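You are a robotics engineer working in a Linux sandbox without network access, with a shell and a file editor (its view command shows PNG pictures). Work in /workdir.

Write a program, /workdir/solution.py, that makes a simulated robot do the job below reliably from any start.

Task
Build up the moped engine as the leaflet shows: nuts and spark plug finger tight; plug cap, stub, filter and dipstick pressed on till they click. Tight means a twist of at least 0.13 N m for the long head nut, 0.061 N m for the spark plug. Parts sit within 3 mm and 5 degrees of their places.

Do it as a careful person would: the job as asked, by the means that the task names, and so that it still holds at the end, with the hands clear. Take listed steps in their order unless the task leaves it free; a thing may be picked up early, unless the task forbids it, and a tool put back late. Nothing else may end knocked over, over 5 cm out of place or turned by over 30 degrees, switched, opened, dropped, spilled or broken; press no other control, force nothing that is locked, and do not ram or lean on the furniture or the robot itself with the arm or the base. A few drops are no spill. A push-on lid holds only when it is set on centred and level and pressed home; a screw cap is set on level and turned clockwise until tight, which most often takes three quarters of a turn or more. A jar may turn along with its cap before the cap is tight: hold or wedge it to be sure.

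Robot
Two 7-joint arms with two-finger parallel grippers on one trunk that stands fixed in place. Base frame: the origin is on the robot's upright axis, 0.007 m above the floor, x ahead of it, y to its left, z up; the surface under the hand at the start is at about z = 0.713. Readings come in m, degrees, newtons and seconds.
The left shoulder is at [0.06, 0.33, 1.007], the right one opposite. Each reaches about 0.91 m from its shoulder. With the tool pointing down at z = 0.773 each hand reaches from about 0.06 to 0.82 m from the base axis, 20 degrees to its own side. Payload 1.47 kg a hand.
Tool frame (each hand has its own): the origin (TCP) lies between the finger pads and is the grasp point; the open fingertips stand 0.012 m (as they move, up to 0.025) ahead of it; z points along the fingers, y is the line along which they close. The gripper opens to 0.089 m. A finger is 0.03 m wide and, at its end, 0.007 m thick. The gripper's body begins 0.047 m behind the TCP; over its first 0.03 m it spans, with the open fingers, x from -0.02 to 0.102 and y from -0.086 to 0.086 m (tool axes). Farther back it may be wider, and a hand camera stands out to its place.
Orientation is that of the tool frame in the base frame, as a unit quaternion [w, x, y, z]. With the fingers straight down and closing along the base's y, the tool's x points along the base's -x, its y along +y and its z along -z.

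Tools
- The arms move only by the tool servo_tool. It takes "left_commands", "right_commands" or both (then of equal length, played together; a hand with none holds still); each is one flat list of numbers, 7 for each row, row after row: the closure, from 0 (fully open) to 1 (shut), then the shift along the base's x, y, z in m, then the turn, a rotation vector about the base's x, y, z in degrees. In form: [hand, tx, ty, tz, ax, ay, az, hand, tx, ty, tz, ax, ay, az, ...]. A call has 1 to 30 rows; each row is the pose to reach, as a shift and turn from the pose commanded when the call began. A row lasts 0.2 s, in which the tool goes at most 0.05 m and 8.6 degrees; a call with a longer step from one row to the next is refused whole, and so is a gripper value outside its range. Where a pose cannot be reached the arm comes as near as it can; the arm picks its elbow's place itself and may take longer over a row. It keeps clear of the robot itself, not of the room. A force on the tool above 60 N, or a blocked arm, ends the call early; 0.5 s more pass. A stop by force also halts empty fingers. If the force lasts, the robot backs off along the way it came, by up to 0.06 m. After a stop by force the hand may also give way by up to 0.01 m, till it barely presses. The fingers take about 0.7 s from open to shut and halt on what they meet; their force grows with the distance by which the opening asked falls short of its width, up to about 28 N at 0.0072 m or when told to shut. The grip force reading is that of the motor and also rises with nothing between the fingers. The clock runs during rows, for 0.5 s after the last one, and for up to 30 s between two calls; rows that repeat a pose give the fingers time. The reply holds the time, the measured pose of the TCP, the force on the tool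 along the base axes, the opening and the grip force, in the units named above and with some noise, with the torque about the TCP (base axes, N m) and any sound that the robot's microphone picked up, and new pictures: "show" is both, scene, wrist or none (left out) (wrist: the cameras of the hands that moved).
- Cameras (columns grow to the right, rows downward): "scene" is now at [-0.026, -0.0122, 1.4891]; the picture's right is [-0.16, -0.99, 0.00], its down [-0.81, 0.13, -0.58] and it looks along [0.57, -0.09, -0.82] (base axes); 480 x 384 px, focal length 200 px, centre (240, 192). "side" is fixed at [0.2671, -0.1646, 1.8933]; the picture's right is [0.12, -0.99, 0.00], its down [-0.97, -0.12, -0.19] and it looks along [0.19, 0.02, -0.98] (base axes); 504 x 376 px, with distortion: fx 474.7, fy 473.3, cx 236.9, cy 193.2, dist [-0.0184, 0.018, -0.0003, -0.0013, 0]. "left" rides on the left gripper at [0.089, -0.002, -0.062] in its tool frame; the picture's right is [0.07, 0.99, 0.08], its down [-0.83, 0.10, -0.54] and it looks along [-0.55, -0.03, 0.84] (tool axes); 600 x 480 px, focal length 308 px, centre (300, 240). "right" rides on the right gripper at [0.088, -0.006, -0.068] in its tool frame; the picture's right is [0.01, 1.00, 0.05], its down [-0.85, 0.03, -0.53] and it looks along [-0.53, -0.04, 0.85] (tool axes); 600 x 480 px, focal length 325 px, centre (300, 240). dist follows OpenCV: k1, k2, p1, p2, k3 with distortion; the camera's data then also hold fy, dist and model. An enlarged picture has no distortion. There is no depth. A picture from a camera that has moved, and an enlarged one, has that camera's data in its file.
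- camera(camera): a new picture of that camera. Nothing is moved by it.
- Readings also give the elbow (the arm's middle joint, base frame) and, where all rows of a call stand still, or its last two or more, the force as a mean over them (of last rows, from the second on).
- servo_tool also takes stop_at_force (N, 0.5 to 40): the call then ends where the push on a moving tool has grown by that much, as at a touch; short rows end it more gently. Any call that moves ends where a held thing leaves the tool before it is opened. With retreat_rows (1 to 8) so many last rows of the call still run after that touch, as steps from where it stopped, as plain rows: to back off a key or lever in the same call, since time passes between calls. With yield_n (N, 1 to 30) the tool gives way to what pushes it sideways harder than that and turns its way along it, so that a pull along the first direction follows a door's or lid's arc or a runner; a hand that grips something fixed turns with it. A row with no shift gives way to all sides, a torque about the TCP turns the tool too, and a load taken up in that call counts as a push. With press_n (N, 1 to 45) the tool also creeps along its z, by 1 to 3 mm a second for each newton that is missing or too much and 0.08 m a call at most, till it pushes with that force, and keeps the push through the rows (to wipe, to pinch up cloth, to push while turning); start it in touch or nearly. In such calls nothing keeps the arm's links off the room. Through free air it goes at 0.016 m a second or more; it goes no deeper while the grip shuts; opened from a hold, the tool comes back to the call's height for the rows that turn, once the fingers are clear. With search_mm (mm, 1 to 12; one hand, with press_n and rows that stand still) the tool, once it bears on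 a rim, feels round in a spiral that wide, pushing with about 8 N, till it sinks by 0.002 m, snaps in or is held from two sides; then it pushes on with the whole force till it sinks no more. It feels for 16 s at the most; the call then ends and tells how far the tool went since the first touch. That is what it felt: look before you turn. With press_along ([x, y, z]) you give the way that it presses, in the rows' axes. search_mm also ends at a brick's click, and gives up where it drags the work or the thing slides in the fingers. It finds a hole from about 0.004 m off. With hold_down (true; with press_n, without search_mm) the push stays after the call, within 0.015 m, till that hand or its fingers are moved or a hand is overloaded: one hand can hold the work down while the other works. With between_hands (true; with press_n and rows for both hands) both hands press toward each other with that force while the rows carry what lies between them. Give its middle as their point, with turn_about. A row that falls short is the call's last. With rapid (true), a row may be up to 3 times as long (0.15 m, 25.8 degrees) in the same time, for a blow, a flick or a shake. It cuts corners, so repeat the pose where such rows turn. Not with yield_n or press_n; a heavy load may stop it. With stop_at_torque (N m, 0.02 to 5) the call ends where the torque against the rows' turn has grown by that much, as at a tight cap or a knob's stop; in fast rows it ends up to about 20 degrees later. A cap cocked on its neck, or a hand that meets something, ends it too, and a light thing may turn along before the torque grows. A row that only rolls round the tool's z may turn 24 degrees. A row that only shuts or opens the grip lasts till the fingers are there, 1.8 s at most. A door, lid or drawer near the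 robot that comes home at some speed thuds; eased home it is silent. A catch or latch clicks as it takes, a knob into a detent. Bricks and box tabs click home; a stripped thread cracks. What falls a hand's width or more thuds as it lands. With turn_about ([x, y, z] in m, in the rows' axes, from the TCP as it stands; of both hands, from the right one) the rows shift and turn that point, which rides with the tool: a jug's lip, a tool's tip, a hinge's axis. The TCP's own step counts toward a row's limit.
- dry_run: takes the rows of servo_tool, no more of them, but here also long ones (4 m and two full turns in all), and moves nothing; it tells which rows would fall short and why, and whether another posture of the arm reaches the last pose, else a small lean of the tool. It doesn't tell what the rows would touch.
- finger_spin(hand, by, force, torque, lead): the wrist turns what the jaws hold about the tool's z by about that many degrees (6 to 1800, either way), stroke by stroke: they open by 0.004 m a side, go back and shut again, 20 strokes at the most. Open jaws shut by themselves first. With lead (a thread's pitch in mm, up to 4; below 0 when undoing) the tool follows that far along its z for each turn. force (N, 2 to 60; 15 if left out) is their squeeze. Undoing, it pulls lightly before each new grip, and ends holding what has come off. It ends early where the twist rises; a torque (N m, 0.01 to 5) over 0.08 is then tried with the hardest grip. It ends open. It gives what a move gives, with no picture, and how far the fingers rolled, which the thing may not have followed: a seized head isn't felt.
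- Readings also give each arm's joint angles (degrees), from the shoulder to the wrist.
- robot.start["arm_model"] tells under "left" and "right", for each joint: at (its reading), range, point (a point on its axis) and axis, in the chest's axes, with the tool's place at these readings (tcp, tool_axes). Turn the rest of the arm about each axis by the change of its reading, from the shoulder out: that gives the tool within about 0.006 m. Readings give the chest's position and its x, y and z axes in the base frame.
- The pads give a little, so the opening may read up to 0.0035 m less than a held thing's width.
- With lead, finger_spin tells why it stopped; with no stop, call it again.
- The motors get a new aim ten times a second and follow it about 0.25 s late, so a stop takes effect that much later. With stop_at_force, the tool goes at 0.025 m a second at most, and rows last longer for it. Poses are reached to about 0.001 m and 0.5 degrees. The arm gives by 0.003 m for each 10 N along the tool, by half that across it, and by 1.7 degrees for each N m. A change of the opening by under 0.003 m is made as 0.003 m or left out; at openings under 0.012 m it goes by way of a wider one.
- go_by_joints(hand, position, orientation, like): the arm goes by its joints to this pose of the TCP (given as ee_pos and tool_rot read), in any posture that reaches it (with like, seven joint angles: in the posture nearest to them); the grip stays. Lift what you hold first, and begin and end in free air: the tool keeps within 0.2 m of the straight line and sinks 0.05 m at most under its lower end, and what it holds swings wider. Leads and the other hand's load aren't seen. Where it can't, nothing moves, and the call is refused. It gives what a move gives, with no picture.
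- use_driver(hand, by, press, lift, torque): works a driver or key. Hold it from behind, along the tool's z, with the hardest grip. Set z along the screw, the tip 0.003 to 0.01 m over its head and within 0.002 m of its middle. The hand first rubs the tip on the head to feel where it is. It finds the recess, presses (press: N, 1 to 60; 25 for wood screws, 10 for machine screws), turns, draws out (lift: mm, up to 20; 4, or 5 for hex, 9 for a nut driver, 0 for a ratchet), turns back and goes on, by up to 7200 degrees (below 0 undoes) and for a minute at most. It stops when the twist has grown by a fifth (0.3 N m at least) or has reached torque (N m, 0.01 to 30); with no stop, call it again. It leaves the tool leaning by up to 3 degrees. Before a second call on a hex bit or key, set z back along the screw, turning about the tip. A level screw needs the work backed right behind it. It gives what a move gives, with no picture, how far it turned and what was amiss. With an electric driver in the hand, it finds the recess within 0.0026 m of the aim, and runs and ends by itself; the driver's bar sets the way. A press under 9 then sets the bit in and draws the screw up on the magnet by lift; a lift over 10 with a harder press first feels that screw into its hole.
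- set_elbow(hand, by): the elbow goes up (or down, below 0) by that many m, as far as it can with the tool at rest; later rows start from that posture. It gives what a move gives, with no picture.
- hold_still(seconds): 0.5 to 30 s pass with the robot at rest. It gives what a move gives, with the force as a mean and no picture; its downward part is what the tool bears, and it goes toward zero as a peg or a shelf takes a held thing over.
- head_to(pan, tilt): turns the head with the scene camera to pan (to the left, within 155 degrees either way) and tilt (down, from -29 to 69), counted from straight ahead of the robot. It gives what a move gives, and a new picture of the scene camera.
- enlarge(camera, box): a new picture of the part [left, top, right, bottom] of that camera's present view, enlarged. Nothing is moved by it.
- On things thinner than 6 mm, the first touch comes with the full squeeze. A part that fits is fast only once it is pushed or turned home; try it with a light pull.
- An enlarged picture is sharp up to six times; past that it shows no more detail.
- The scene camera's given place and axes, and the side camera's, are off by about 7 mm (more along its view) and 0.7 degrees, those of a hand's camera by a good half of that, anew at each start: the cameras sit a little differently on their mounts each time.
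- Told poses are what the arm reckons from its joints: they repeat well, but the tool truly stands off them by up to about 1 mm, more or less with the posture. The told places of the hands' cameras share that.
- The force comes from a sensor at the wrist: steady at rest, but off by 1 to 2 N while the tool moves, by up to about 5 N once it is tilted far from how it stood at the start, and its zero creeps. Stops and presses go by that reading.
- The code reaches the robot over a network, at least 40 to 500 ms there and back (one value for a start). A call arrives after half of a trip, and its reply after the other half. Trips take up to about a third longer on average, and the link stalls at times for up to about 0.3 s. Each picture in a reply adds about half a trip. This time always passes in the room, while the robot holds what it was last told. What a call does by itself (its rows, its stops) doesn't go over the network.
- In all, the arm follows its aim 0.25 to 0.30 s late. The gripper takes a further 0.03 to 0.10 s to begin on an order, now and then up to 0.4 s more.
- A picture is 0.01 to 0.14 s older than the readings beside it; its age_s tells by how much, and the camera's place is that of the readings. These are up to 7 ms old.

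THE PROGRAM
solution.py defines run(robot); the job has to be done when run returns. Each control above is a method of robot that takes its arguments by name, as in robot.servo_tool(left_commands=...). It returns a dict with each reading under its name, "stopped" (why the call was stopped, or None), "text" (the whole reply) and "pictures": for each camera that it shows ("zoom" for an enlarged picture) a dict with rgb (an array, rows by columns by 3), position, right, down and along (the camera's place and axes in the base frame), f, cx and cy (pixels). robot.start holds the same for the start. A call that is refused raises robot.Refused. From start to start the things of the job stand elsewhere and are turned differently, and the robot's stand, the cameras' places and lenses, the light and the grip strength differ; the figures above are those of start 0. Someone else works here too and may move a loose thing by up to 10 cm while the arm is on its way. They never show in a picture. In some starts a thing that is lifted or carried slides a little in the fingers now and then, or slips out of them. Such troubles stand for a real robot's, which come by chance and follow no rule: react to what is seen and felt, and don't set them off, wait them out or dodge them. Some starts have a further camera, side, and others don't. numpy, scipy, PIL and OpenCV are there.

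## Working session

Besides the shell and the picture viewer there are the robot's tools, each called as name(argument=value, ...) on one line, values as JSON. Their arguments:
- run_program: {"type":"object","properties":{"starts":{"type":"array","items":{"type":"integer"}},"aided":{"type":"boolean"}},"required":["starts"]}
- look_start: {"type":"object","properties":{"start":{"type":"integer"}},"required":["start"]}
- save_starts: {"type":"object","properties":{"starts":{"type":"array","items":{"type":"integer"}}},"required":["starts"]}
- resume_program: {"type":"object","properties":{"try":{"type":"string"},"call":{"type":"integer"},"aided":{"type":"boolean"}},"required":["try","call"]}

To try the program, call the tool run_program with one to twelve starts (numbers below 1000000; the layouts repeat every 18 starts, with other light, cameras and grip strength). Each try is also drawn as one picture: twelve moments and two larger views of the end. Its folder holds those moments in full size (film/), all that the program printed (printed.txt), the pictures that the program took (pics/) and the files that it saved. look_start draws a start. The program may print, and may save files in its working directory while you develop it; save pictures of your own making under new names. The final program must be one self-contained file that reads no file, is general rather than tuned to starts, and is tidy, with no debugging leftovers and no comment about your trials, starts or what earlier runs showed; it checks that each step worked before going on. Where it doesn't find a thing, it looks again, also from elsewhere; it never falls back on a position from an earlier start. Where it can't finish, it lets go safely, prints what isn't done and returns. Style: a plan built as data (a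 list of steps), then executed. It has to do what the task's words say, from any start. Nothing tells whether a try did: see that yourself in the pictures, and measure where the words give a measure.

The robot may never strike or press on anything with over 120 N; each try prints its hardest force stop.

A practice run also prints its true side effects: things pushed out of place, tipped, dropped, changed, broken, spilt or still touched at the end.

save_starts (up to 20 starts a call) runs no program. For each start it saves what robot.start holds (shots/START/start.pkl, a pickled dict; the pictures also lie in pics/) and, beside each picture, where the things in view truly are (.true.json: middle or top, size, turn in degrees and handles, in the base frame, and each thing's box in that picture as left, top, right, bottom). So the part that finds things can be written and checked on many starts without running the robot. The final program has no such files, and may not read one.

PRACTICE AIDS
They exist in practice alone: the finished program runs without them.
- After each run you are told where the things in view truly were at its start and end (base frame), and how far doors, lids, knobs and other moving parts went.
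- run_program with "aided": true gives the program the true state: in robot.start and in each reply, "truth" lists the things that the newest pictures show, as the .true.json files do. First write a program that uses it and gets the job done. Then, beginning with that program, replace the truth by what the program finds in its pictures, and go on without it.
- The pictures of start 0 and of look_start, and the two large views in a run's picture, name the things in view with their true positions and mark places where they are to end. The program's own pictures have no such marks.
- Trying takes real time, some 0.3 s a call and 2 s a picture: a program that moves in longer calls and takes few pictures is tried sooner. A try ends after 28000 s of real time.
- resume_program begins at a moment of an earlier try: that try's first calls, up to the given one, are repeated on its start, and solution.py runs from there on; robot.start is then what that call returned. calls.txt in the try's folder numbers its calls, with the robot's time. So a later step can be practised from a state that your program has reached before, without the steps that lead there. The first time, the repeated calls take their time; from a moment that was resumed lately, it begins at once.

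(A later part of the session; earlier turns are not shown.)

```bash
cd /workdir; cat src/80_plan.py; cat src/90_job.py
```

```text
# ---------------------------------------------------------------- the plan (mm in the engine's frame)

# How a part is held: at which heights, how wide it is there, how far the fingertips reach past that,
# how far the hand may lean, how hard it may push (N), how far it is turned from the part's sides (degrees),
# and how far it may be off the part's middle.
Hold = namedtuple("Hold", "heights width depth lean push skew offsets", defaults=[8, 0, [0]])

# A part is slid down the studs by level fingers, so far open along the engine and across it.
Slide = namedtuple("Slide", "gaps")

# A part is pushed down the studs by the fingertips, that far apart, on its top, which lies at that height.
Push = namedtuple("Push", "height gap")

# A part is screwed with the fingertips at that height on it, on a thread of that pitch, up to that twist (N m).
Screw = namedtuple("Screw", "height pitch torque")

# A part is pressed on its top, which lies at that height, till it clicks.
Press = namedtuple("Press", "height")

# seat: where the part ends; mouth: the height at which it meets what it goes onto;
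# loose: how far above its seat it is guided well enough to be let go; fasten: what is done to it then.
Step = namedtuple("Step", "kind hold seat mouth loose fasten", defaults=[None])

PLAN = [
    Step(BASE_GASKET, Hold([0.75], 58, 5, 30), (0, 0, DECK), STUD_TOP, 60, Slide((52, 56.5))),
    Step(BARREL, Hold([58], 60, 8, 30, 16), (0, 0, 101.5), STUD_TOP, 2, Push(66, 44)),
    Step(HEAD_GASKET, Hold([0.75], 58, 4, 20), (0, 0, 167.5), STUD_TOP, 9, Push(1.5, 44)),
    Step(HEAD, Hold([14], 60, 7, 30), (0, 0, 169), STUD_TOP, 2, Push(22, 20)),
    *(Step(WASHER, Hold([2], 15.3, 3.8, 10), (*stud, 191), STUD_TOP, 12) for stud in STUDS),
    *(Step(NUT, Hold([16, 20], 15, 7, 55), (*stud, 195), STUD_TOP, 8, Screw(11, 1, 0.2)) for stud in STUDS),
    Step(PLUG, Hold([48, 54], 12, 7, 55), (0, 0, 179), 191, 7, Screw(46, 1.25, 0.12)),
    Step(CAP, Hold([18, 24], 20.4, 9, 55), (0, 0, 228), 238, 4, Press(44)),
    Step(STUB, Hold([16], 36, 4, 30), (*INTAKE, 80.4), CASE_TOP, 4, Press(29)),
    Step(DIPSTICK, Hold([40, 46], 21.2, 8, 55), (*OIL_HOLE, 60), CASE_TOP, 10, Press(49)),
    Step(FILTER, Hold([34], 43.8, 9, 30), (*INTAKE, 99.8), 109.4, 4, Press(46)),
]

# Tool poses from which the left hand surveys the table, as x, y, z, yaw and lean; the right hand mirrors them.
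SURVEY = [(0.36, 0.42, 1.05, 180, 35), (0.6, 0.42, 1.05, 180, 35), (0.66, 0.12, 1.08, 180, 38),
          (0.38, 0.1, 1.05, 180, 28), (0.5, 0.2, 1.05, 100, 10), (0.45, 0.24, 1.08, 20, 5),
          (0.5, 0.22, 1.05, 260, 0), (0.58, 0.03, 1.08, 230, 20)]


# ---------------------------------------------------------------- doing the job

# The depth of a hold that pinches a gasket up from the table, with the corners of leaning fingers.
PINCH = 0.25


def hand_pose(yaw, lean):
    """Fingers down, then leaning with the camera on the upper side if the lean is positive."""
    return turn(Z, yaw) @ turn(Y, lean) @ DOWN


def grasp_pose(lean, width, depth):
    """The tool pose with the origin amid the pads, whose lowest corner is then that far below it."""
    slope, side = np.tan(np.radians(abs(lean))) + 1e-9, np.copysign(1, lean)
    chord = -depth * slope, min(depth / slope, 2 * HALF_FINGER * np.hypot(1, slope) - depth * slope)
    corner = side * np.mean(chord), 0, -depth
    return shift(corner) @ hand_pose(0, lean) @ shift(side * HALF_FINGER, 0, -fingertip(width))


def touch_pose(yaw, lean, roll, away):
    """A hand that leans sideways too, with its shut fingers' lowest edge on the origin and mostly off that way."""
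    turned = hand_pose(yaw, lean) @ turn(X, roll)
    corners = apply(turned, finger_shape(0).corners)
    edge = corners[corners[:, 2] < corners[:, 2].min() + 0.5 * MM]
    return shift(-0.35 * edge.mean(0) - 0.65 * edge[np.argmin(edge @ away)]) @ turned


def awkwardness(grasp, part, place):
    """Grows as the hand leans, both where it takes the part and where it puts it."""
    return (angle((place @ inv(part.pose) @ grasp)[:3, 2], -Z) ** 2 + angle(grasp[:3, 2], -Z) ** 2 / 2) / 80 ** 2


def pick_way(grasp):
    return [grasp @ shift(-by * Z) for by in (0.06, 0.025, 0.003)] + [raised(grasp, 0.004)]


def drag_way(start, pull):
    over, halfway, end = start @ shift(-0.05 * Z), shift(pull / 2) @ start, shift(pull) @ start
    return [over, start, halfway, end, shift(pull) @ over]


class Job:
    def __init__(self, robot):
        self.robot, self.bench = robot, Bench()
        self.arms = right, left = [Arm(robot, self.bench, name) for name in ("right", "left")]
        right.other, left.other = left, right
        self.last, self.setbacks, self.rest, self.searched = right, 0, None, []

    def easiest(self, costs):
        """The index of the least cost. After a setback it is a fairly low one, so that the next try differs."""
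        costs = costs + min(0.15 * self.setbacks, 0.5) * CHANCE.random(np.shape(costs))
        if not np.isfinite(costs).any():
            raise Trouble("there is no room for a hand")
        return np.unravel_index(costs.argmin(), costs.shape)

    def turn_to(self, arm):
        arm.other.park()
        self.last = arm
        return arm

    def go(self, ways, gap, but=(), extra=0):
        """Takes a hand, so far open, to the start of the easiest of the ways. Returns its arm and the way's number."""
        which, k = self.easiest([arm.costs(ways, gap, but) + extra for arm in self.arms])
        arm = self.turn_to(self.arms[which])
        if arm.gap > gap + 5 * MM:
            arm.back_out()
            arm.set_gap(gap)
        arm.travel(*ways[k])
        arm.set_gap(gap)
        return arm, k

    # ---- finding the parts

    def overview(self):
        picture = self.robot.head_to(pan=(0, 10, -10)[self.setbacks % 3], tilt=52)["pictures"]["scene"]
        return View(picture, told_pose(picture))

    def sweep(self, arm):
        """Views of the table from all round that arm's side; after a setback, from somewhat different places."""
        views, scatter = [], CHANCE.normal(0, (0.03, 0.03, 0, 15, 3), np.shape(SURVEY))
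        self.turn_to(arm).set_gap(FULL_GAP)
        for x, y, z, yaw, lean in SURVEY + scatter * (self.setbacks > 0):
            options = [[shift(x, arm.side * (y - by), z) @ hand_pose(arm.side * yaw, lean)] for by in (0, 0.07, 0.14)]
            costs = arm.costs(options, FULL_GAP) + (0, 0.1, 0.2)
            if np.isfinite(costs.min()):
                arm.travel(*options[costs.argmin()])
                views.append(arm.look())
        arm.park()
        return views

    def sweep_all(self):
        return [view for arm in self.arms for view in self.sweep(arm)]

    def feel_engine(self):
        """How much higher than it was seen the crankcase's top is felt to be."""
        spot = apply(self.bench.engine.pose, np.multiply((*BARE_CASE, CASE_TOP), self.bench.size)) + fingertip(0) * Z
        ways = [[shift(spot + by * Z) @ hand_pose(yaw, 0) for by in (0.05, 0.009)] for yaw in range(0, 360, 30)]
        arm, k = self.go(ways, 0)
        arm.move(ways[k][1])
        touched = arm.feel(raised(ways[k][1], -0.018), 3, 0.004)
        error = arm.tool[2, 3] - spot[2]
        print("  felt engine", round(error / MM, 1))  #D
        arm.move(ways[k][0])
        if not touched:
            raise Trouble("the engine is not where it seemed to be")
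        return error

    def survey(self):
        """Finds the table, the engine and the kit, and trues up the hand cameras on the way."""
        bench, spots = self.bench, []
        bench.find_table(self.overview())
        bench.keep_above(220)
        for arm in self.arms:
            arm.park()
        overview = self.overview()
        bench.find_table(overview)
        sweeps = {arm: self.sweep(arm) for arm in self.arms}
        for arm, own in sweeps.items():
            correction, seen = calibrate(own)
            arm.adjust(own, correction)
            spots += list(seen)
        views = sum(sweeps.values(), [])
        bench.find_engine(views, np.array(spots))
        bench.find_leaflet(overview, views)
        bench.keep_above(75)
        bench.lift(self.feel_engine())
        for arm, own in sweeps.items():
            print("  camera off", round(bench.height_error(own) / MM, 1))  #D
            arm.adjust(own, shift(bench.height_error(own) * Z))
            arm.ground = np.median([bench.ground(view) for view in own], 0)
        bench.find_table(overview, views)
        bench.find_kit(views)

    def view_of(self, part):
        """Takes a hand to where its camera sees the part from close by."""
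        poses = [shift(part.middle) @ hand_pose(yaw, lean) @ shift(-0.02, 0, -distance)
                 for distance in (0.13, 0.22) for lean in (20, 0, 40) for yaw in range(0, 360, 30)]
        return self.view_from(poses, np.repeat([0, 0.1, 0.1, 0.2, 0.3, 0.3], 12), part)

    def view_from(self, poses, costs, part):
        """A view of the part from the easiest of the tool poses from which nothing hides it."""
        hidden = np.array([self.bench.hidden_share(part, apply(T, self.last.eye)) for T in poses])
        arm = self.go([[T] for T in poses], 0.06, extra=costs + 3 * hidden)[0]
        return arm.look(part.middle + grid(*[part.shape.radius + 0.01] * 2))

    def inspect(self, part, in_doubt):
        """Looks at a part from close by, from two sides if in doubt, and corrects its pose. Tells how well it fits."""
        bench, kind, views, level = self.bench, part.kind, [self.view_of(part)], part.bottom - self.bench.height
        rests = [resting(part.shape, part.pose, level)]
        fit = bench.recognise(kind, part.middle, views, rests, 8 * MM, bench.fixtures, (3, 3, 0, 0, 0, 8))
        note("locate", part, fit, views)  #D
        is_sunk = bench.engine.distance([np.r_[part.middle[:2], part.bottom + 2 * MM]])[0] < 0.25 * MM
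        if in_doubt or is_sunk or fit.score < 0.55:
            beside = [self.last.tool @ shift(by * Y) for by in (-0.08, 0.08, -0.04, 0.04)]
            views.append(self.view_from(beside, (0, 0, 0.5, 0.5), part))
            levels = np.unique(np.maximum(level + np.arange(-10, 11, 5) * MM, 0))
            rests += [resting(part.shape, turned, z) for turned in attitudes(kind) for z in levels]
            reach = max(15 * MM, part.shape.radius / 2)
            fit = bench.recognise(kind, part.middle, views, rests, reach, bench.fixtures, (3, 3, 2, 4, 4, 8))
            if 0.12 < fit.score < 0.65:
                fit = ranked([fit, bench.leaning(kind, fit.pose, views)])[0]
            note("again", part, fit, views)  #D
            print("  lies", round(angle(fit.pose[:3, 2], Z), 1), round((Thing(part.shape, fit.pose).bottom - bench.height) / MM, 1))  #D
        part.pose = fit.pose
        if part.tilt < max(2.5, np.degrees(1.2 * MM / part.shape.radius)):
            part.pose = shift(part.middle) @ turn(Z, heading(part.pose[:, 0])) @ shift(-part.shape.middle)
        support = bench.tops(part.middle[None] + 2 * MM * Z)[0, 2]
        if -8 * MM < part.bottom - bench.height < 2 * MM:
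            part.pose = raised(part.pose, bench.height - part.bottom)
        elif abs(part.bottom - support) < 2 * MM:
            part.pose = raised(part.pose, support - part.bottom)
        return fit.score

    def look_round(self, arm):
        """Whole views from above where the hand is."""
        views, place = [], np.r_[arm.tool[:2, 3], self.bench.height]
        for lean in (35, 10, -5):
            options = [[shift(place) @ hand_pose(yaw, lean) @ shift(-0.3 * Z)] for yaw in range(0, 360, 30)]
            with suppress(Trouble):
                views.append(self.go(options, FULL_GAP)[0].look())
        return views

    def leads(self, kind):
        """What may be a loose part of that kind, and whether it is in doubt: a known one, then what views suggest."""
        def promise(fit):
            return fit.score * 0.6 ** sum(norm(fit.pose[:3, 3] - place) < 0.015 for place in self.searched)

        bench = self.bench
        yield from [(part, self.setbacks > 0) for part in bench.all_of(kind) if part not in bench.mounted][:1]
        for look in (lambda: self.look_round(self.last), self.sweep_all):
            views, trusted = look(), bench.fixtures if self.setbacks % 3 == 2 else bench.things()
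            fits = bench.find(kind, views, 2, trusted) if views else []
            if self.setbacks > 1:
                fits += bench.find_on_tops(kind, views, trusted)
            print("  leads", [(round(f.score, 2), f.pose[:3, 3].round(3)) for f in fits[:3]])  #D
            for fit in sorted((fit for fit in fits if fit.score > 0.2), key=promise, reverse=True)[:3]:
                bench.parts.append(Thing(bench.shape(kind), fit.pose, kind))
                yield bench.parts[-1], True
                self.searched.append(fit.pose[:3, 3])

    def locate(self, kind):
        """A loose part of that kind, just seen from close by."""
        for part, in_doubt in self.leads(kind):
            try:
                score = self.inspect(part, in_doubt)
                if 0.35 < score < 0.58:
                    score = self.inspect(part, True)
            finally:
                self.bench.parts.remove(part)
            is_loose = all(norm(part.middle - other.middle) > 10 * MM for other in self.bench.mounted)
            if is_loose and score > 0.56 - 0.012 * min(self.setbacks, 8):
                self.bench.confirm(part)
                return part
        raise Trouble(f"no {kind.name} is to be seen")

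    # ---- taking and putting

    def seat(self, step):
        return self.bench.engine.pose @ shift(np.multiply(step.seat, self.bench.size))

    def height(self, part, step):
        """How far the part is above its seat, in mm of the nominal size."""
        return (part.pose - self.seat(step))[2, 3] / self.bench.size

    def seat_way(self, step, tool):
        """The way to a tool pose that holds the part in its seat; it begins where the camera sees past the part."""
        size = self.bench.size
        clear, loose = (step.mouth - step.seat[2]) * size, step.loose * size
        away = unit(np.maximum(tool[:3, :3] @ (-0.85, 0, -0.53), (-1, -1, 0)))
        way = [raised(tool, by) for by in (clear + 0.025, clear, (clear + loose) / 2, loose)]
        return [shift(0.075 * away) @ way[0], *way] if step.hold.width > 50 else way

    def grasps(self, part, hold):
        """Families of tool poses that grip the part where it rests; those of one family hold it alike."""
        size, frame, stands = self.bench.size, np.eye(4), part.tilt < 25
        floor = self.bench.height if stands and not self.setbacks else part.bottom
        if stands:
            frame, families = pose(part.pose[:3, :3]), [range(0, 360, part.kind.period or 15)]
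        else:
            families = heading(part.pose[:, 2 if part.tilt < 150 else 0]) + np.array([[0], [180]])
        least, most = hold.lean if hold.depth == PINCH else 0, hold.lean if stands else 90
        leans = [lean for lean in (0, 10, 20, 30, 42, 54, -10, -20, -30) if least <= abs(lean) <= most]
< truncated lines 286-454 >
...uble(f"there is no room to grip the {part.kind.name}")
        self.drag(part)

    def drag(self, part):
        """Drags a part out of a tight spot with an edge of the shut fingers on its top; a low one by its free rim."""
        rim = apply(part.pose, self.bench.size * disc(*part.kind.face, 12))
        free = rim[np.argmax(self.bench.room(rim, part) - 10 * rim[:, 2])]
        is_low = part.is_flat or part.top - part.bottom < 10 * MM
        spot = shift(*(free if is_low else part.middle)[:2], part.top + 4 * MM)
        turns = np.array(list(itertools.product(range(0, 360, 20), (0, -25, 25, 45), (0, -25, 25, -45, 45))))
        lanes, leaning = self.bench.lanes(part), abs(turns[:, 1:]).sum(1) / 50
        starts = np.array([spot @ touch_pose(*by, lanes[0][0]) for by in turns])
        costs = leaning + np.min([arm.costs(starts[:, None], 0, [part]) for arm in self.arms], 0)
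        options = list(itertools.product(np.argsort(costs)[:30], lanes))
        ways = [drag_way(starts[k], pull) for k, (pull, _) in options]
        arm, k = self.go(ways, 0, [part], [leaning[k] + cramped for k, (_, cramped) in options])
        over, start, _, end, away = ways[k]
        print("  drag", turns[options[k][0]], ((end - start)[:2, 3] / MM).round(), (apply(inv(self.bench.engine.pose), part.middle) / MM).round())  #D
        if arm.feel(start) and (arm.tool - start)[2, 3] > 2 * MM:
            arm.move(over)
            raise Trouble(f"the fingers did not get to the {part.kind.name}")
        arm.feel(raised(start, self.bench.height - spot[2, 3] - 2 * MM), speed=0.012)
        arm.check(arm.straight(end @ inv(start) @ arm.aim, 0.015, press_n=5, press_along=[0, 0, -1]))
        part.pose = end @ inv(start) @ part.pose
        arm.move(end)
        arm.move(away)

    def insert(self, arm, step, turned):
        """Brings the held part over its seat, feels it onto what guides it, slides it down and lets go."""
        bench, part = self.bench, arm.held
        clear, bench.clicked = step.mouth - step.seat[2], False

        def tool(height=0):
            return raised(self.seat(step) @ turned @ inv(arm.grip), height * bench.size)

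        def report(tag):  #D
            print("  " + tag, ((part.pose - self.seat(step))[:3, 3] / bench.size).round(1))  #D
        def lower():
            heights = np.arange(step.loose, -4, -0.5)
            hand = np.r_[arm.hand(arm.gap), arm.hand(arm.gap + OPENING)]
            free = bench.crowding(carried(np.array([tool(h) for h in heights]), hand), [part]).max(1) < 0.85
            lowest = heights[max(np.cumprod(free).sum() - 1, 0)]
            arm.move(tool(clear + 20))
            touched = arm.feel(tool(clear + 3)) or arm.feel(tool(lowest), speed=0.012)
            touched = touched or self.height(part, step) > lowest + 1
            report(f"low {lowest} felt")  #D
            if self.measure_grip(arm) > 2.5 and self.height(part, step) > clear - 15:
                return False
            if touched and clear - 4 < self.height(part, step) < clear + 3.5:
                arm.bear_down(8, 2, search_mm=3)
                self.measure_grip(arm)
                report("searched")  #D
            elif touched and step.loose < self.height(part, step) < clear:
                arm.bear_down(step.hold.push, 10, yield_n=2)
                report("pushed")  #D
            astray = norm((part.pose - self.seat(step))[:2, 3])
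            return self.height(part, step) < clear - 3 and astray < 4 * MM

        arm.travel(*self.seat_way(step, tool()))
        for _ in range(4):
            if self.measure_grip(arm, must_see=True) > 8:
                arm.travel(*self.seat_way(step, tool()))
                self.measure_grip(arm, must_see=True)
            bench.sight_engine(arm.look(apply(self.seat(step), grid(0.05, 0.05) + clear * bench.size * Z)), arm.name)
            with suppress(Slipped):
                if not lower():
                    arm.move(raised(arm.tool, (clear + 20 - self.height(part, step)) * bench.size))
                    arm.move(self.seat_way(step, tool())[0])
                    continue
            arm.release()
            part.pose = arm.tool @ arm.grip
            arm.move(raised(arm.tool, (clear + 30 - self.height(part, step)) * bench.size))
            return
        raise Trouble(f"the {part.kind.name} does not go on")

    def bring(self, step):
        """Finds the part and leaves it on what guides it to its seat."""
        turns = np.array([turn(Z, by) for by in range(0, 360, 180 if step.kind.period == 180 else 15)])
        seats = self.seat(step) @ turns
        for tolerable in (0.6 if step.hold.width < 50 and self.setbacks % 3 == 2 else 1.3, 2, 3, 3, 3):
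            part = self.locate(step.kind)
            for hold in self.holds(part, step.hold):
                cost, arm, grasp, seat = self.choose(part, hold, seats, lambda tool: self.seat_way(step, tool), 1.5)
                print("  plan", hold.skew, arm and (round(cost, 2), arm.name, round(angle(grasp[:3, 2], -Z)), round(angle(grasp[:3, 2], -part.pose[:3, 2])), (apply(inv(part.pose) @ grasp, 0.015 * Z) / MM).round()))  #D
                if cost < tolerable and not (is_casting(part.kind) and part.tilt > 25):
                    self.pick(arm, part, grasp, hold)
                    self.insert(arm, step, inv(self.seat(step)) @ seat)
                    return part
            if part.is_flat:
                self.drag(part)
            else:
                self.set_aside(part, step, seats)
        raise Trouble(f"the {step.kind.name} cannot be taken to its seat")

    # ---- fastening

    def find_on_seat(self, arm, part, step):
        """Sees where on the way down to its seat the part is."""
        bench = self.bench
        view = arm.look(apply(self.seat(step), part.shape.middle + grid(0.05, 0.05) + step.loose / 3 * bench.size * Z))
        bench.sight_engine(view, arm.name)
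        seat, screens = self.seat(step), bench.fixtures
        poses = [seat @ roll for roll in rolls(part.kind)]
        heights = np.arange(-4, step.mouth - step.seat[2], 0.5)[:, None, None] * bench.size * Z
        offsets = heights + grid(1.2 * MM, 0.4 * MM, [unit(np.cross(seat[:3, 3] - view.eye, Z))])
        fit = search(part.shape, poses, offsets.reshape(-1, 3), [view], 0.6 * MM, screens, 200)[0]
        fit = refine(part.shape, fit.pose, [view], (0.1, 0.1, 2, 0.5, 0.5, 3), 1.5 * MM, screens)
        if part.kind is WASHER:
            fit = bench.by_colour(part.kind, fit, [view], screens)
        note("after", Thing(part.shape, seat, part.kind), fit, [view], screens=screens)  #D
        if fit.score < 0.27:
            raise Trouble(f"the {part.kind.name} is not on its seat")
        part.pose = fit.pose

    def come_over(self, part, step, height, gap, leans=(0, 15, -15, 30), depth=0.1):
        """Takes a hand over the part. Returns its arm, and the pose with the fingertips that deep past that height."""
        size, options = self.bench.size, list(itertools.product(range(0, 360, 30), leans, (0.035, 0.012)))
        clear = max(step.mouth - step.seat[2], part.shape.corners[:, 2].max() / size) * size - height * size

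        def tool(yaw, lean, by=0):
            tips = raised(self.seat(step), (self.height(part, step) + height) * size + by)
            return tips @ turn(Z, yaw) @ grasp_pose(lean, gap, depth * size)

        ways = [[tool(yaw, lean, by) for by in (clear + room, 0.004)] for yaw, lean, room in options]
        arm, k = self.go(ways, gap, [part], [abs(lean) / 20 - 20 * room for _, lean, room in options])
        self.find_on_seat(arm, part, step)
        return arm, tool(*options[k][:2])

    def slide(self, part, step):
        """Pushes a gasket down the studs with the edges of both fingers, which are level if there is room."""
        size, gaps = self.bench.size, np.tile(step.fasten.gaps, 4) * self.bench.size

        def way(k):
            lean, past_middle = (90, 14 * MM) if k < 4 else (78, 2 * MM)
            down = (self.seat(step) @ shift(1.5 * size * Z) @ hand_pose(90 * k, lean)
                    @ shift(HALF_FINGER, 0, past_middle - fingertip(gaps[k])))
            return [raised(down, 0.055) @ shift(-0.06 * Z), *(raised(down, by) for by in (0.055, 0.025, 0.002))]

        arm, k = self.go([way(k) for k in range(8)], 0.066, [part], np.repeat([0, 1], 4))
        self.bench.sight_engine(arm.look(), arm.name)
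        home = not arm.feel(way(k)[1])
        if home:
            self.bench.sight_engine(arm.look(), arm.name)
            arm.set_gap(gaps[k])
            home = arm.shove(raised(way(k)[-1], -0.002))
            arm.feel(raised(arm.tool, 0.008), 20)
            arm.set_gap(0.066)
            arm.move(way(k)[1])
        arm.move(way(k)[0])
        if not home:
            raise Trouble(f"the {part.kind.name} sticks")

    def push(self, part, step):
        arm, tool = self.come_over(part, step, step.fasten.height, step.fasten.gap * self.bench.size)
        above = arm.tool
        home = arm.shove(raised(tool, -self.height(part, step) * self.bench.size))
        arm.move(above)
        if not home:
            raise Trouble(f"the {part.kind.name} sticks")

    def screw(self, part, step):
        gap = step.hold.width * self.bench.size + OPENING
        arm, tool = self.come_over(part, step, step.fasten.height, gap, leans=[0])
        above = arm.tool
        arm.move(raised(tool, 0.025))
        stopped = "in the way" if arm.feel(tool) else ""
        for _ in range(4):
            stopped = stopped or arm.call("finger_spin", hand=arm.name, by=1800, lead=step.fasten.pitch,
                                          torque=step.fasten.torque)
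        print("  spun", ((arm.tool - tool)[:3, 3] / MM).round(1))  #D
        arm.set_gap(gap)
        arm.move(raised(arm.tool, (above - arm.tool)[2, 3]))
        if "torque asked for" not in stopped:
            raise Trouble(f"the {part.kind.name} is not tight")

    def press(self, part, step):
        """Presses a part home. If it makes no click, it is tried with a pull and then pressed once more."""
        if not self.clicks_home(part, step, FULL_PUSH):
            fast = self.holds_fast(part, step)
            if not self.clicks_home(part, step, FULL_PUSH + 8) and not fast:
                raise Trouble(f"the {part.kind.name} has not clicked")

    def clicks_home(self, part, step, most):
        """Pushes on a part's top, with up to that force, and tells whether it has been heard to click."""
        arm, tool = self.come_over(part, step, step.fasten.height, 0)
        above = arm.tool
        arm.move(raised(tool, 8 * MM))
        arm.feel(raised(tool, -10 * MM), speed=0.008)
        print("  touched", ((arm.tool - tool)[:3, 3] / MM).round(1), round(angle(tool[:3, 2], -Z)))  #D
        arm.push_till_click(most)
        arm.move(raised(arm.tool, (above - arm.tool)[2, 3]))
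        return self.bench.clicked

    def holds_fast(self, part, step):
        """Tries a part with a pull, and sets it straight if it comes along."""
        width = step.hold.width * self.bench.size
        arm, tool = self.come_over(part, step, step.hold.heights[0], width + OPENING, depth=step.hold.depth)
        above = arm.tool
        arm.feel(tool)
        arm.set_gap(width - SQUEEZE)
        arm.straight(raised(tool, 6 * MM), 0.005)
        fast = (arm.tool - tool)[2, 3] < 2 * MM
        print("  pulled", fast, ((arm.tool - tool)[:3, 3] / MM).round(1))  #D
        arm.straight(tool, 0.01)
        arm.set_gap(width + OPENING)
        arm.move(above)
        return fast

    def finish(self, part, step):
        """Fastens the part and makes sure that it is home. What will not slide is left for the next part to push."""
        fasten = {Slide: self.slide, Push: self.push, Screw: self.screw, Press: self.press}.get(type(step.fasten))
        for tries_left in (3, 2, 1, 0):
            left_to_next = fasten == self.slide and not tries_left
            try:
                if fasten and not left_to_next:
                    fasten(part, step)
                elif tries_left < 3:
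                    self.view_of(part)
                self.find_on_seat(self.last, part, step)
                tolerance = 4.2 - 0.5 * tries_left if fasten == self.screw else 6
                if abs(self.height(part, step)) > tolerance and not left_to_next:
                    raise Trouble(f"the {part.kind.name} is not home")
                part.pose = shift(self.seat(step)[:3, 3]) @ turn(Z, heading(part.pose[:, 0]))
                return self.bench.mounted.append(part)
            except Trouble as trouble:
                if not tries_left:
                    raise
                self.setback(trouble)

    # ---- the steps

    def setback(self, trouble):
        """Counts a trouble, and takes an empty hand off what it may touch."""
        print(f"Setback: {trouble}.")
        self.setbacks += 1
        arm = self.last
        if not arm.held and self.bench.crowding(carried(arm.tool[None], arm.hand(arm.gap))).max() > 0:
            with suppress(Trouble):
                arm.set_gap(arm.gap + 4 * MM)
                arm.straight(raised(arm.tool, 0.06), 0.025)

    def let_go(self):
        """Sets down what a hand may hold: on the bare table if it gets there, else on what is below it."""
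        for arm in self.arms:
            if arm.held:
                with suppress(Trouble):
                    self.put_down(arm, self.bench.free_places(arm.held, self.rest))
            if arm.held:
                with suppress(Trouble):
                    above = arm.tool
                    arm.feel(raised(above, self.bench.height - arm.held.bottom))
                    arm.release()
                    arm.move(above)

    def fit(self, step):
        """Does a step. As setbacks add up, what was felt is forgotten and what was seen is looked for anew."""
        if self.setbacks % 4 == 0:
            self.bench.unexplored = []
        elif self.setbacks % 4 == 2:
            self.bench.find_kit(self.sweep_all())
        self.finish(self.bring(step), step)

    def persist(self, action, *arguments):
        """Tries an action till it works or has met too many setbacks."""
        self.setbacks, self.searched = 0, []
        while True:
            try:
                return action(*arguments)
            except Trouble as trouble:
                self.setback(trouble)
                self.let_go()
                if self.setbacks >= 12:
                    raise


def run(robot):
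    job, steps = Job(robot), list(PLAN)
    try:
        job.persist(job.survey)
        while steps:
            job.persist(job.fit, steps[0])
            steps.pop(0)
        print("The engine is built up.")
    except Trouble as trouble:
        print(f"Stopped: {trouble}. Not done: {', '.join(step.kind.name for step in steps)}.")
    for arm in (job.last, job.last.other):
        with suppress(Trouble):
            arm.park()
```

```bash
cd /workdir; sed -n 235,420p src/90_job.py
```

```text
        size, frame, stands = self.bench.size, np.eye(4), part.tilt < 25
        floor = self.bench.height if stands and not self.setbacks else part.bottom
        if stands:
            frame, families = pose(part.pose[:3, :3]), [range(0, 360, part.kind.period or 15)]
        else:
            families = heading(part.pose[:, 2 if part.tilt < 150 else 0]) + np.array([[0], [180]])
        least, most = hold.lean if hold.depth == PINCH else 0, hold.lean if stands else 90
        leans = [lean for lean in (0, 10, 20, 30, 42, 54, -10, -20, -30) if least <= abs(lean) <= most]
        for z, lean in itertools.product(hold.heights, leans):
            point = apply(part.pose, z * size * Z)
            point[2] = max(point[2], part.top - JAW_DEPTH)
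            depth = hold.depth * size if part.is_flat else min(hold.depth * size, point[2] - floor - 0.5 * MM)
            grasps = [shift(x * size * X) @ grasp_pose(lean, hold.width * size, depth) for x in hold.offsets]
            if not stands and lean > 25 and point[2] > floor + 13 * MM:
                grasps.append(hand_pose(0, lean) @ shift((4 * MM - fingertip(hold.width * size)) * Z))
            for yaws, grasp in itertools.product(families, grasps):
                yield [shift(point) @ frame @ turn(Z, yaw + hold.skew) @ grasp for yaw in yaws]

    def choose(self, part, hold, places, way, lean_cost):
        """The easiest way to take the part to one of the places: its cost, the arm, the grasp and the place."""
        width, families = hold.width * self.bench.size, np.array(list(self.grasps(part, hold)))
        grasps, options = families.reshape(-1, 4, 4), [(np.finfo(float).max, None, None, None)]
        for arm in self.arms:
            picks = arm.costs([pick_way(grasp) for grasp in grasps], width + OPENING, [part])
            picks[self.bench.crowding(carried(grasps, arm.hand(width)), [part]).max(1) > 1.35] = np.inf
            picks[[(part.distance(hand[:, :3]) < hand[:, 3] - 2 * MM).any()
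                   for hand in carried(grasps, arm.hand(width + OPENING))]] = np.inf
            for family, pick in zip(families, picks.reshape(len(families), -1)):
                if np.isfinite(pick.min()):
                    grasp = family[self.easiest(pick)[0]]
                    put = arm.costs([way(tool) for tool in places @ inv(part.pose) @ grasp], width + OPENING, [part])
                    cost = lean_cost * awkwardness(grasp, part, places[0]) + pick.min() + put.min()
                    options.append((cost, arm, grasp, places[put.argmin()]))
        return options[self.easiest([option[0] for option in options])[0]]

    def shut_on(self, arm, part, grasp, hold):
        """Takes the fingers the last bit down, feeling for the ground if they end close to it, and shuts them."""
        width = hold.width * self.bench.size
        reach = (fingertip(width + OPENING) - fingertip(width)) * grasp[2, 2]
        is_low = -0.5 * MM < Thing(finger_shape(width), grasp).bottom - part.bottom < MM or hold.depth == PINCH
        if arm.feel(raised(grasp, -reach - 3 * MM if is_low else 0), 3, 0.008):
            if hold.depth == PINCH:
                return arm.pinch(width - SQUEEZE)
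            arm.move(raised(arm.tool, reach + 0.5 * MM))
        arm.set_gap(0 if hold.skew else width - SQUEEZE)

    def sight_part(self, arm, part):
        """Corrects the pose of the part that the hand is over, unless something hides it. Returns the correction."""
        view, screens = arm.look(part.middle + grid(*[part.shape.radius + 0.005] * 2)), self.bench.fixtures
        fit = search(part.shape, [part.pose], grid(4 * MM, 0.5 * MM), [view], 0.5 * MM, screens, 200)[0]
        fit = refine(part.shape, fit.pose, [view], (2, 2, 0.2, 0, 0, 5), 1.5 * MM, screens)
        note("hover", part, fit, [view])  #D
        if fit.score > 0.38 - 0.06 * min(self.setbacks, 3):
            correction, part.pose = fit.pose @ inv(part.pose), fit.pose
            return correction
        if self.bench.hidden_share(part, view.eye) > 0.5:
            return np.eye(4)
        raise Trouble(f"the {part.kind.name} has been moved")

    def pick(self, arm, part, grasp, hold):
        bench, width = self.bench, hold.width * self.bench.size
        self.turn_to(arm).set_gap(width + OPENING)
        arm.travel(*pick_way(grasp))
        grasp = self.sight_part(arm, part) @ grasp
        arm.move(grasp @ shift(-0.03 * Z))
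        if arm.feel(raised(grasp, 3 * MM)):
            tips = [(0, side * (width / 2 + OPENING), fingertip(width)) for side in (-1, 1)]
            bench.keep_off(apply(grasp, tips), part.top)
        else:
            self.shut_on(arm, part, grasp, hold)
            print("  gripped", round(arm.gap / bench.size, 1), ((arm.tool - grasp)[:3, 3] / MM).round(1))  #D
            if (3 * MM if hold.skew and not part.is_flat else width - 4 * MM) < arm.gap < width + 4 * MM:
                self.rest = part.pose
                arm.take(part)
                arm.grip[1, 3] -= apply(arm.grip, hold.heights[0] * bench.size * Z)[1]
                on_engine = part.bottom > bench.height + 0.05
                if not arm.feel(raised(arm.tool, 0.03 + on_engine * max(bench.engine.top - part.bottom, 0)), 20):
                    return
            arm.held = None
            arm.set_gap(width + OPENING)
        arm.move(grasp @ shift(-0.06 * Z))
        raise Trouble(f"the fingers did not get the {part.kind.name}")

    def measure_grip(self, arm, must_see=False):
        """Sees how the part sits in the fingers, and tells how far it has slid (mm)."""
        part, axes = arm.held, arm.tool[:3, :3]
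        view = arm.look(part.middle + grid(*[0.7 * part.shape.radius + 5 * MM] * 2, (X, Y, Z)))
        screens, pads = self.bench.fixtures, apply(arm.tool, (fingertip(arm.gap) - 5 * MM) * Z)
        rolled = [part.pose @ roll for roll in rolls(part.kind)]

        def slid(fit):
            return min(12, *(norm(apply(fit.pose - T, part.shape.corners), axis=1).max() / MM for T in rolled))

        def refined(T):
            return refine(part.shape, T, [view], (1, 0.3, 1, 1, 3, 1), 1.5 * MM, screens, axes)

        def fits_within(tilt, reach):
            poses = [about(pads, turn(axes[:, 1], by)) @ T for by in range(-tilt, tilt + 1, 3) for T in rolled]
            offsets = grid(reach * MM, 0.8 * MM, axes.T[::2])[:, None] + grid(0.8 * MM, 0.4 * MM, [axes[:, 1]])
            rough = search(part.shape, poses, offsets.reshape(-1, 3), [view], 0.4 * MM, screens, 200)
            return [refined(fit.pose) for fit in rough[:3]]

        unmoved, in_sight = refined(part.pose), self.bench.hidden_share(part, view.eye) < 0.3
        fits = [unmoved, *fits_within(0, 0), *fits_within(0, 4), *fits_within(21, 4), *fits_within(21, 10)]
        if in_sight and unmoved.score < 0.3:
            fits += fits_within(45, 19)
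        fit = max(fits, key=lambda fit: fit.score - 0.018 * slid(fit) + 0.02 * (fit is unmoved))
        note("grip", part, fit, [view], arm.tool)  #D
        print("   unmoved", round(unmoved.score, 2), round(slid(fit), 1))  #D
        if fit.score > 0.35 + 0.01 * slid(fit):
            arm.grip, part.pose = inv(arm.tool) @ fit.pose, fit.pose
            return slid(fit)
        if must_see and in_sight and unmoved.score < 0.15:
            raise Trouble(f"the {part.kind.name} is askew in the fingers")
        return 0

    def put_down(self, arm, places):
        """Sets the held part down at the easiest of the places."""
        part = arm.held
        self.measure_grip(arm)
        ways = [pick_way(raised(place, by) @ inv(arm.grip)) for by in (2 * MM, 10 * MM) for place in places]
        k, = self.easiest(arm.costs(ways, arm.gap + OPENING, [part]) + np.repeat([0, 1], len(places)))
        place = places[k % len(places)]
        arm.travel(raised(ways[k][-1], 0.04), ways[k][-1])
        self.measure_grip(arm)
        arm.feel(raised(place, -5 * MM) @ inv(arm.grip), speed=0.015)
        arm.release()
        part.pose = place
        arm.move(pick_way(arm.tool)[0])

    def holds(self, part, hold):
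        """The holds that will do to put the part on, the best first: a gasket may be held anywhere round its edge."""
        yield hold
        if part.is_flat:
            for depth, lean in ((3.5, hold.lean), (PINCH, 42), (PINCH, 30)):
                hold = hold._replace(offsets=(0, -13, 13, -22, 22), depth=depth, lean=lean)
                yield hold
                yield hold._replace(width=np.ptp(part.shape.corners[:, 0]) / self.bench.size, skew=90)

    def makeshift_holds(self, part, hold):
        """Holds at the part's middle, from all sides, that will do to get it out of a corner."""
        for skew in (0, 90, 30, -30, 60, -60):
            hold = hold._replace(heights=[part.shape.middle[2] / self.bench.size], lean=55, skew=skew)
            closing = next(self.grasps(part, hold))[0][:3, 1]
            width = np.ptp(apply(part.pose, part.shape.corners) @ closing)
            if width + OPENING < FULL_GAP:
                yield hold._replace(width=width / self.bench.size)

    def handy_places(self, part, step, seats):
        """Bare places on the table from which the part, resting as it does, is easy to take to its seat."""
        gap, places = step.hold.width * self.bench.size + OPENING, self.bench.free_places(part, part.pose)
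        grasps = [family[0] for family in self.grasps(part, step.hold)]
        handy = inv(part.pose) @ min(grasps, key=lambda grasp: awkwardness(grasp, part, seats[0]))
        onward = np.min([arm.costs([pick_way(T) for T in places @ handy], gap, [part])
                         + arm.costs([self.seat_way(step, T) for T in seats @ handy], gap, [part]).min()
                         for arm in self.arms], 0)
        return places[np.argsort(onward)[:12]]

    def set_aside(self, part, step, seats):
        """Moves a part that lies awkwardly to a handier place; one that has tumbled is turned toward upright."""
        rests = [part.pose]
        if part.tilt > step.hold.lean + 45:
            tilts = sorted({side * tilt for tilt, _ in part.kind.rests for side in (1, -1)}, key=abs)
            rests = [turn(Y, tilt) for tilt in tilts]
            if part.is_squat and part.tilt < 110:
                rests.insert(1, turn(np.cross(part.pose[:3, 2], Z), part.tilt - 45) @ part.pose)
        choices = [self.handy_places(part, step, seats) if angle(rest[2, :3], part.pose[2, :3]) < 8
                   else self.bench.free_places(part, rest)[:36] for rest in rests]
        choices.append(self.bench.free_places(part, part.pose)[:48])
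        for places, hold in itertools.product(choices, (step.hold, *self.makeshift_holds(part, step.hold))):
            cost, arm, grasp, _ = self.choose(part, hold, places, pick_way, 0.6)
            if arm:
                print("  aside", round(angle(places[0][:3, 2], Z)), hold.skew, round(cost, 2), arm.name, round(angle(grasp[:3, 2], -Z)))  #D
                self.pick(arm, part, grasp, hold)
                return self.put_down(arm, places)
        if part.bottom > self.bench.height + 8 * MM:
            raise Trouble(f"there is no room to grip the {part.kind.name}")
        self.drag(part)

    def drag(self, part):
        """Drags a part out of a tight spot with an edge of the shut fingers on its top; a low one by its free rim."""
        rim = apply(part.pose, self.bench.size * disc(*part.kind.face, 12))
        free = rim[np.argmax(self.bench.room(rim, part) - 10 * rim[:, 2])]
        is_low = part.is_flat or part.top - part.bottom < 10 * MM
        spot = shift(*(free if is_low else part.middle)[:2], part.top + 4 * MM)
        turns = np.array(list(itertools.product(range(0, 360, 20), (0, -25, 25, 45), (0, -25, 25, -45, 45))))
```

```bash
cd /workdir; cut -c1-230 runs/072_start172/calls.txt | sed -n 60,175p
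```

```text
60 156.9 s servo_tool
61 158.9 s servo_tool
62 160.0 s servo_tool
63 161.1 s servo_tool
64 163.2 s servo_tool
65 164.8 s go_by_joints
66 167.7 s go_by_joints
67 167.8 s enlarge
68 168.4 s enlarge
69 171.4 s servo_tool
70 172.6 s hold_still
71 173.7 s servo_tool
72 175.0 s servo_tool
73 178.2 s servo_tool
74 183.1 s go_by_joints
75 185.9 s go_by_joints
76 186.8 s servo_tool
77 187.0 s camera
78 190.6 s servo_tool
79 190.8 s camera
80 192.3 s servo_tool
81 198.3 s servo_tool
82 201.4 s servo_tool
83 202.5 s servo_tool
84 203.6 s servo_tool
85 206.5 s servo_tool
86 209.6 s servo_tool
87 209.8 s enlarge
88 211.7 s servo_tool
89 213.0 s go_by_joints
90 216.0 s go_by_joints
91 219.0 s go_by_joints
92 219.9 s servo_tool
93 220.1 s enlarge
94 222.0 s servo_tool
95 224.4 s go_by_joints
96 224.6 s enlarge
97 226.8 s servo_tool
98 228.7 s servo_tool
99 229.8 s servo_tool
100 230.9 s servo_tool
101 233.0 s servo_tool
102 235.5 s go_by_joints
103 235.7 s enlarge
104 236.3 s enlarge
105 240.7 s servo_tool
106 242.2 s servo_tool
107 249.3 s servo_tool
108 249.5 s enlarge
109 251.2 s servo_tool
110 257.1 s servo_tool
111 258.4 s servo_tool
112 259.8 s go_by_joints
113 260.7 s servo_tool
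114 260.9 s enlarge
115 268.4 s servo_tool
116 271.5 s servo_tool
117 275.2 s servo_tool
118 275.4 s enlarge
119 279.1 s go_by_joints
120 280.2 s go_by_joints
121 281.3 s servo_tool
122 281.4 s enlarge
123 283.4 s servo_tool
124 285.2 s go_by_joints
125 285.4 s enlarge
126 287.4 s servo_tool
127 289.3 s servo_tool
128 290.4 s servo_tool
129 291.6 s servo_tool
130 293.5 s servo_tool
131 295.8 s go_by_joints
132 296.0 s enlarge
133 296.7 s enlarge
134 301.2 s servo_tool
135 302.7 s servo_tool
136 306.4 s servo_tool
137 306.6 s enlarge
138 308.2 s servo_tool
139 311.5 s servo_tool
140 313.1 s servo_tool
141 314.5 s go_by_joints
142 315.4 s servo_tool
143 315.6 s enlarge
144 323.0 s servo_tool
145 326.2 s servo_tool
146 330.1 s servo_tool
147 330.3 s enlarge
148 333.1 s go_by_joints
149 334.2 s go_by_joints
150 335.4 s servo_tool
151 335.6 s enlarge
152 337.6 s servo_tool
153 340.5 s go_by_joints
154 340.7 s enlarge
155 342.7 s servo_tool
156 344.6 s servo_tool
157 345.8 s servo_tool
158 346.8 s servo_tool
159 348.8 s servo_tool
160 351.5 s go_by_joints
161 351.7 s enlarge
162 352.7 s enlarge
163 357.1 s servo_tool
164 358.8 s servo_tool
165 363.4 s servo_tool
166 363.6 s enlarge
167 365.2 s servo_tool
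168 368.5 s servo_tool
169 370.5 s servo_tool
170 371.9 s go_by_joints
171 372.8 s servo_tool
172 373.0 s enlarge
173 378.9 s servo_tool
174 382.0 s servo_tool
175 384.9 s servo_tool
```

View /workdir/runs/072_start172/film.png

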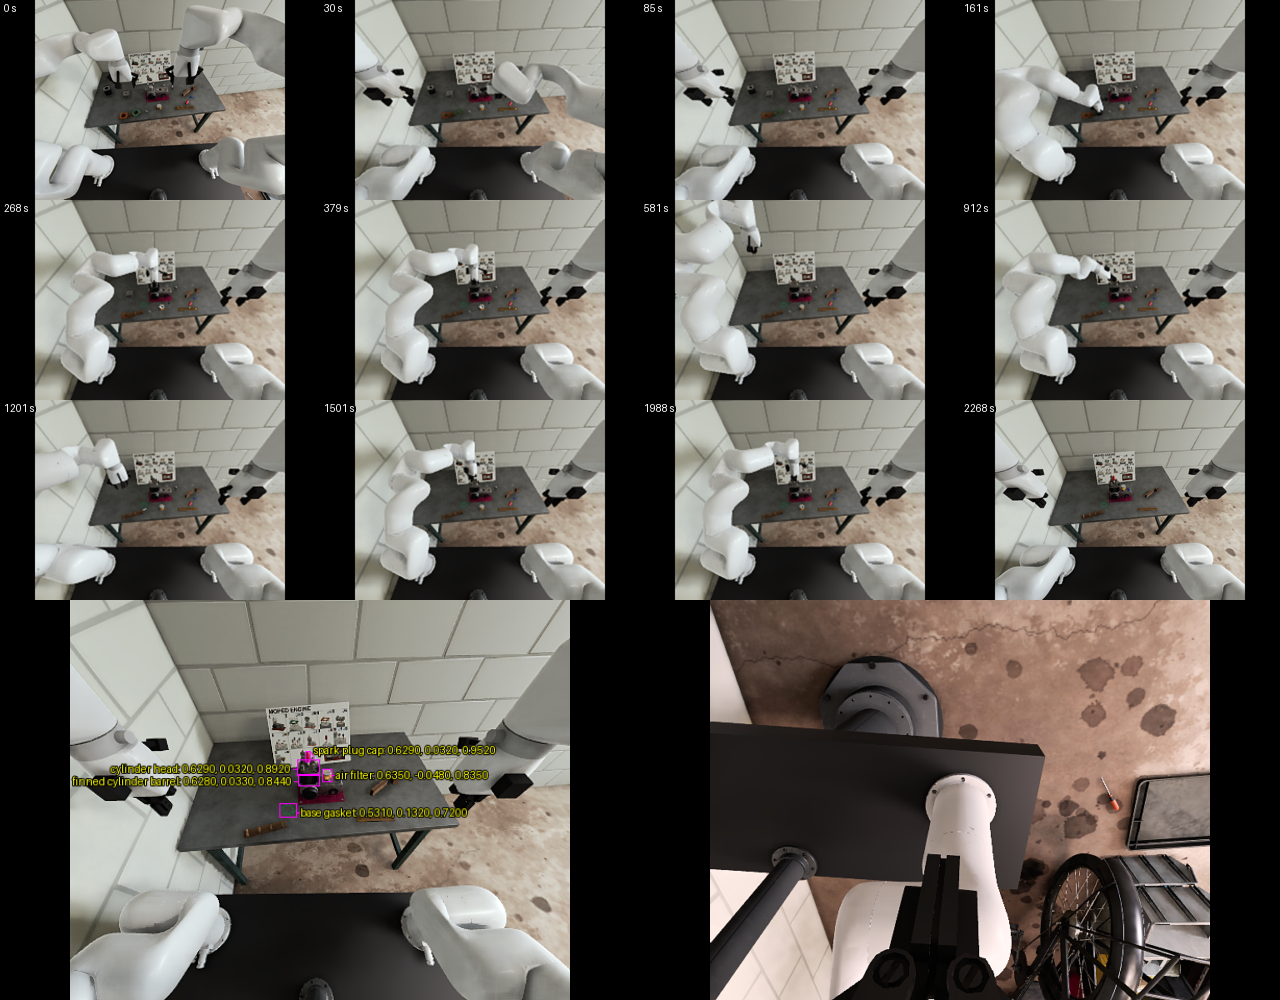

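```bash
cd /workdir; sed -n 44,60p runs/072_start172/calls.txt; ls runs/072_start172/pics | grep png | sed -n 18,40p; cat dev/sheet.py; cat dev/t_clean.py; cat dev/t_169.py
```

```text
44 81.0 s camera
45 84.5 s go_by_joints
46 97.5 s servo_tool
47 101.0 s go_by_joints
48 102.7 s servo_tool
49 105.3 s servo_tool
50 108.6 s servo_tool
51 111.3 s servo_tool
52 143.6 s go_by_joints
53 145.3 s go_by_joints
54 146.6 s servo_tool
55 146.9 s enlarge
56 150.8 s go_by_joints
57 152.2 s servo_tool
58 154.6 s go_by_joints
59 154.8 s enlarge
60 156.9 s servo_tool
045_left.png
048_left.png
050_left.png
053_left.png
055_left.png
071_zoom.png
076_zoom.png
085_zoom.png
086_zoom.png
097_left.png
099_left.png
109_zoom.png
115_zoom.png
119_zoom.png
127_zoom.png
128_zoom.png
133_zoom.png
139_zoom.png
144_zoom.png
148_zoom.png
152_zoom.png
159_zoom.png
160_zoom.png
import numpy as np, cv2
def sheet(ims,cols,path='/workdir/tmp/a.png',size=None,labels=None):
    if size: ims=[cv2.resize(i,size,interpolation=cv2.INTER_AREA if size[0]<i.shape[1] else cv2.INTER_CUBIC) for i in ims]
    h=max(i.shape[0] for i in ims); w=max(i.shape[1] for i in ims); rows=-(-len(ims)//cols)
    W=np.zeros((rows*h,cols*w,3),np.uint8)
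    for k,i in enumerate(ims):
        if i.ndim==2: i=np.dstack([i]*3)
        i=np.ascontiguousarray(i).copy()
        if labels: cv2.putText(i,str(labels[k]),(4,16),0,0.5,(255,255,0),1,cv2.LINE_AA)
        W[k//cols*h:k//cols*h+i.shape[0],k%cols*w:k%cols*w+i.shape[1]]=i
    cv2.imwrite(path,W[...,::-1])
"""survey of a clean run, from its pictures"""
exec(open('/workdir/dev/sv.py').read())
def clean_survey(run):
    job=off_job('054_start121',0); b=job.bench=Bench()
    F=sorted(glob.glob(f'/workdir/runs/{run}/pics/*.json'),key=lambda f:int(os.path.basename(f).split('_')[0]))
    F=[f for f in F[:min(k for k,f in enumerate(F) if 'zoom' in f)] if '/000_' not in f]
    p=pic([f for f in F if 'scene' in f][1]); ov=View(p,told_pose(p)); b.find_table(ov); V=[]; spots=[]
    st=pickle.load(open(f'/workdir/shots/{run.split("start")[1]}/start.pkl','rb'))
    for a in job.arms:
        a.bench=b; w,x,y,z=st[a.name+'_tool_rot']; T=pose(Rotation.from_quat([x,y,z,w]).as_matrix(),st[a.name+'_ee_pos'])
        a.mounts=[inv(T)@told_pose(st['pictures'][a.name])]*20; a.fix=np.eye(4)
        own=run_views(run,job,[f for f in F if a.name in os.path.basename(f)]); c,s=calibrate(own); a.adjust(own,c); spots+=list(s); V+=own
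    b.find_engine(V,np.array(spots)); b.find_leaflet(ov,V); b.find_table(ov,V); b.find_kit(V)
    return job,V

def clean_job(run):
    f=f'/workdir/runs/{run}/state_c.pkl'
    if not os.path.exists(f):
        job,V=clean_survey(run)
        for a in job.arms: a.ground=np.median([job.bench.ground(v) for v in V if arm_of(job,v) is a],0)
        os.chdir(os.path.dirname(f)); save_state(job,'c'); os.chdir('/workdir/tmp')
    return off_job(run,'c')
def mount_upto(job,n):
    b=job.bench
    for step in PLAN[:n]:
        p=[p for p in b.all_of(step.kind) if p not in b.mounted][0]; p.pose=job.seat(step); b.mounted.append(p)
def view_at(run,job,k,gap=0.06,hand=None):
    f=glob.glob(f'/workdir/runs/{run}/pics/{k:03d}_*.json')[0]; p=pic(f); zoom='zoom' in f
    a=job.arms['left' in (hand or '')+os.path.basename(f)]
    return View(p,told_pose(p)@a.fix,[Thing(finger_shape(gap if zoom else FULL_GAP),told_pose(p)@inv(a.mount))],a.ground if zoom else None)
def draw(v,items,screens=()):
    im=np.ascontiguousarray(v.rgb).copy()
    for (shape,T),col in zip(items,[(0,255,0),(255,0,255),(255,255,0),(0,255,255)]):
        for u,w in outline(shape,T,v,400,screens)[1]: cv2.circle(im,(int(u),int(w)),1,col,-1)
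    return im
exec(open('/workdir/dev/sheet.py').read())
exec(open('/workdir/dev/t_clean.py').read())
run='070_start169'
job=clean_job(run); b=job.bench; mount_upto(job,16)
step=PLAN[16]; part=b.all_of(FILTER)[0]; a=job.arms[0]
print(b.size,b.engine.pose[:3,3].round(4),job.seat(step)[:3,3].round(4),part.middle.round(4))
def at(k,gap):
    v=view_at(run,job,k,gap); a.tool=a.aim=v.screens[0].pose; a.gap=gap; a.look=lambda *x:v
    if a.held: part.pose=a.tool@a.grip
    return v
w=43.8*b.size
v=at(707,0.06); job.view_of=lambda p:v; job.view_from=lambda *p:v; print(job.inspect(part,False))
at(710,w+OPENING); job.sight_part(a,part); hover=a.tool
print('lean',angle(hover[:3,2],-Z),part.middle.round(4))
a.held=part; a.grip=inv(hover@shift(0.06*Z))@part.pose; a.grip[1,3]=0
ims=[]
for k in (719,720,729,748):
    v=at(k,w-2*MM)
    if k in (720,730,737,744): b.sight_engine(v,a.name); print(k,'seat',job.seat(step)[:3,3].round(4)); continue
    before=part.pose; s=job.measure_grip(a)
    print(k,'slid',s,'toollean',round(angle(a.tool[:3,2],-Z),1),'tilt',round(part.tilt,1),'off',((part.pose-job.seat(step))[:3,3]/MM).round(1))
    ims.append(draw(v,[(part.shape,part.pose),(part.shape,before)],b.fixtures))
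sheet(ims,4,size=(400,320))
a.held=None; job.setbacks=4
for x in job.arms: x.swing([3,-53,0,126.5,0,106.5,3])
V=[view_at(run,job,k,g) for k,g in ((759,0),(763,0),(770,0.06))]
f=refine(part.shape,part.pose,V,(5,5,5,8,8,8),6*MM,b.fixtures); part.pose=f.pose
print('fit',f.score,part.middle.round(3),part.tilt,heading(part.pose[:,2]))
turns=np.array([turn(Z,by) for by in range(0,360,15)]); seats=job.seat(step)@turns
c,arm,g,_=job.choose(part,step.hold,seats,lambda tool:job.seat_way(step,tool),1.5); print('plan',arm and (c,arm.name))
print('find',[(round(f.score,2),f.pose[:3,3].round(3)) for f in b.find_on_tops(FILTER,[view_at(run,job,k) for k in (780,783,787)],b.things(part))[:3]])

good=part.pose
print('find2',[(round(f.score,2),f.pose[:3,3].round(3),round(angle(f.pose[:3,2],Z))) for f in b.find(FILTER,[view_at(run,job,k) for k in (780,783,787)],2,b.things(part))[:3]])
for T in (job.seat(step),shift(part.middle-part.shape.middle)):
    Q=[view_at(run,job,k) for k in (897,903)]; job.view_of=lambda p:Q[0]; job.view_from=lambda *p:Q[1]; part.pose=T
    print('fit perched',round(job.inspect(part,True),2),part.middle.round(3),round(part.tilt))
```

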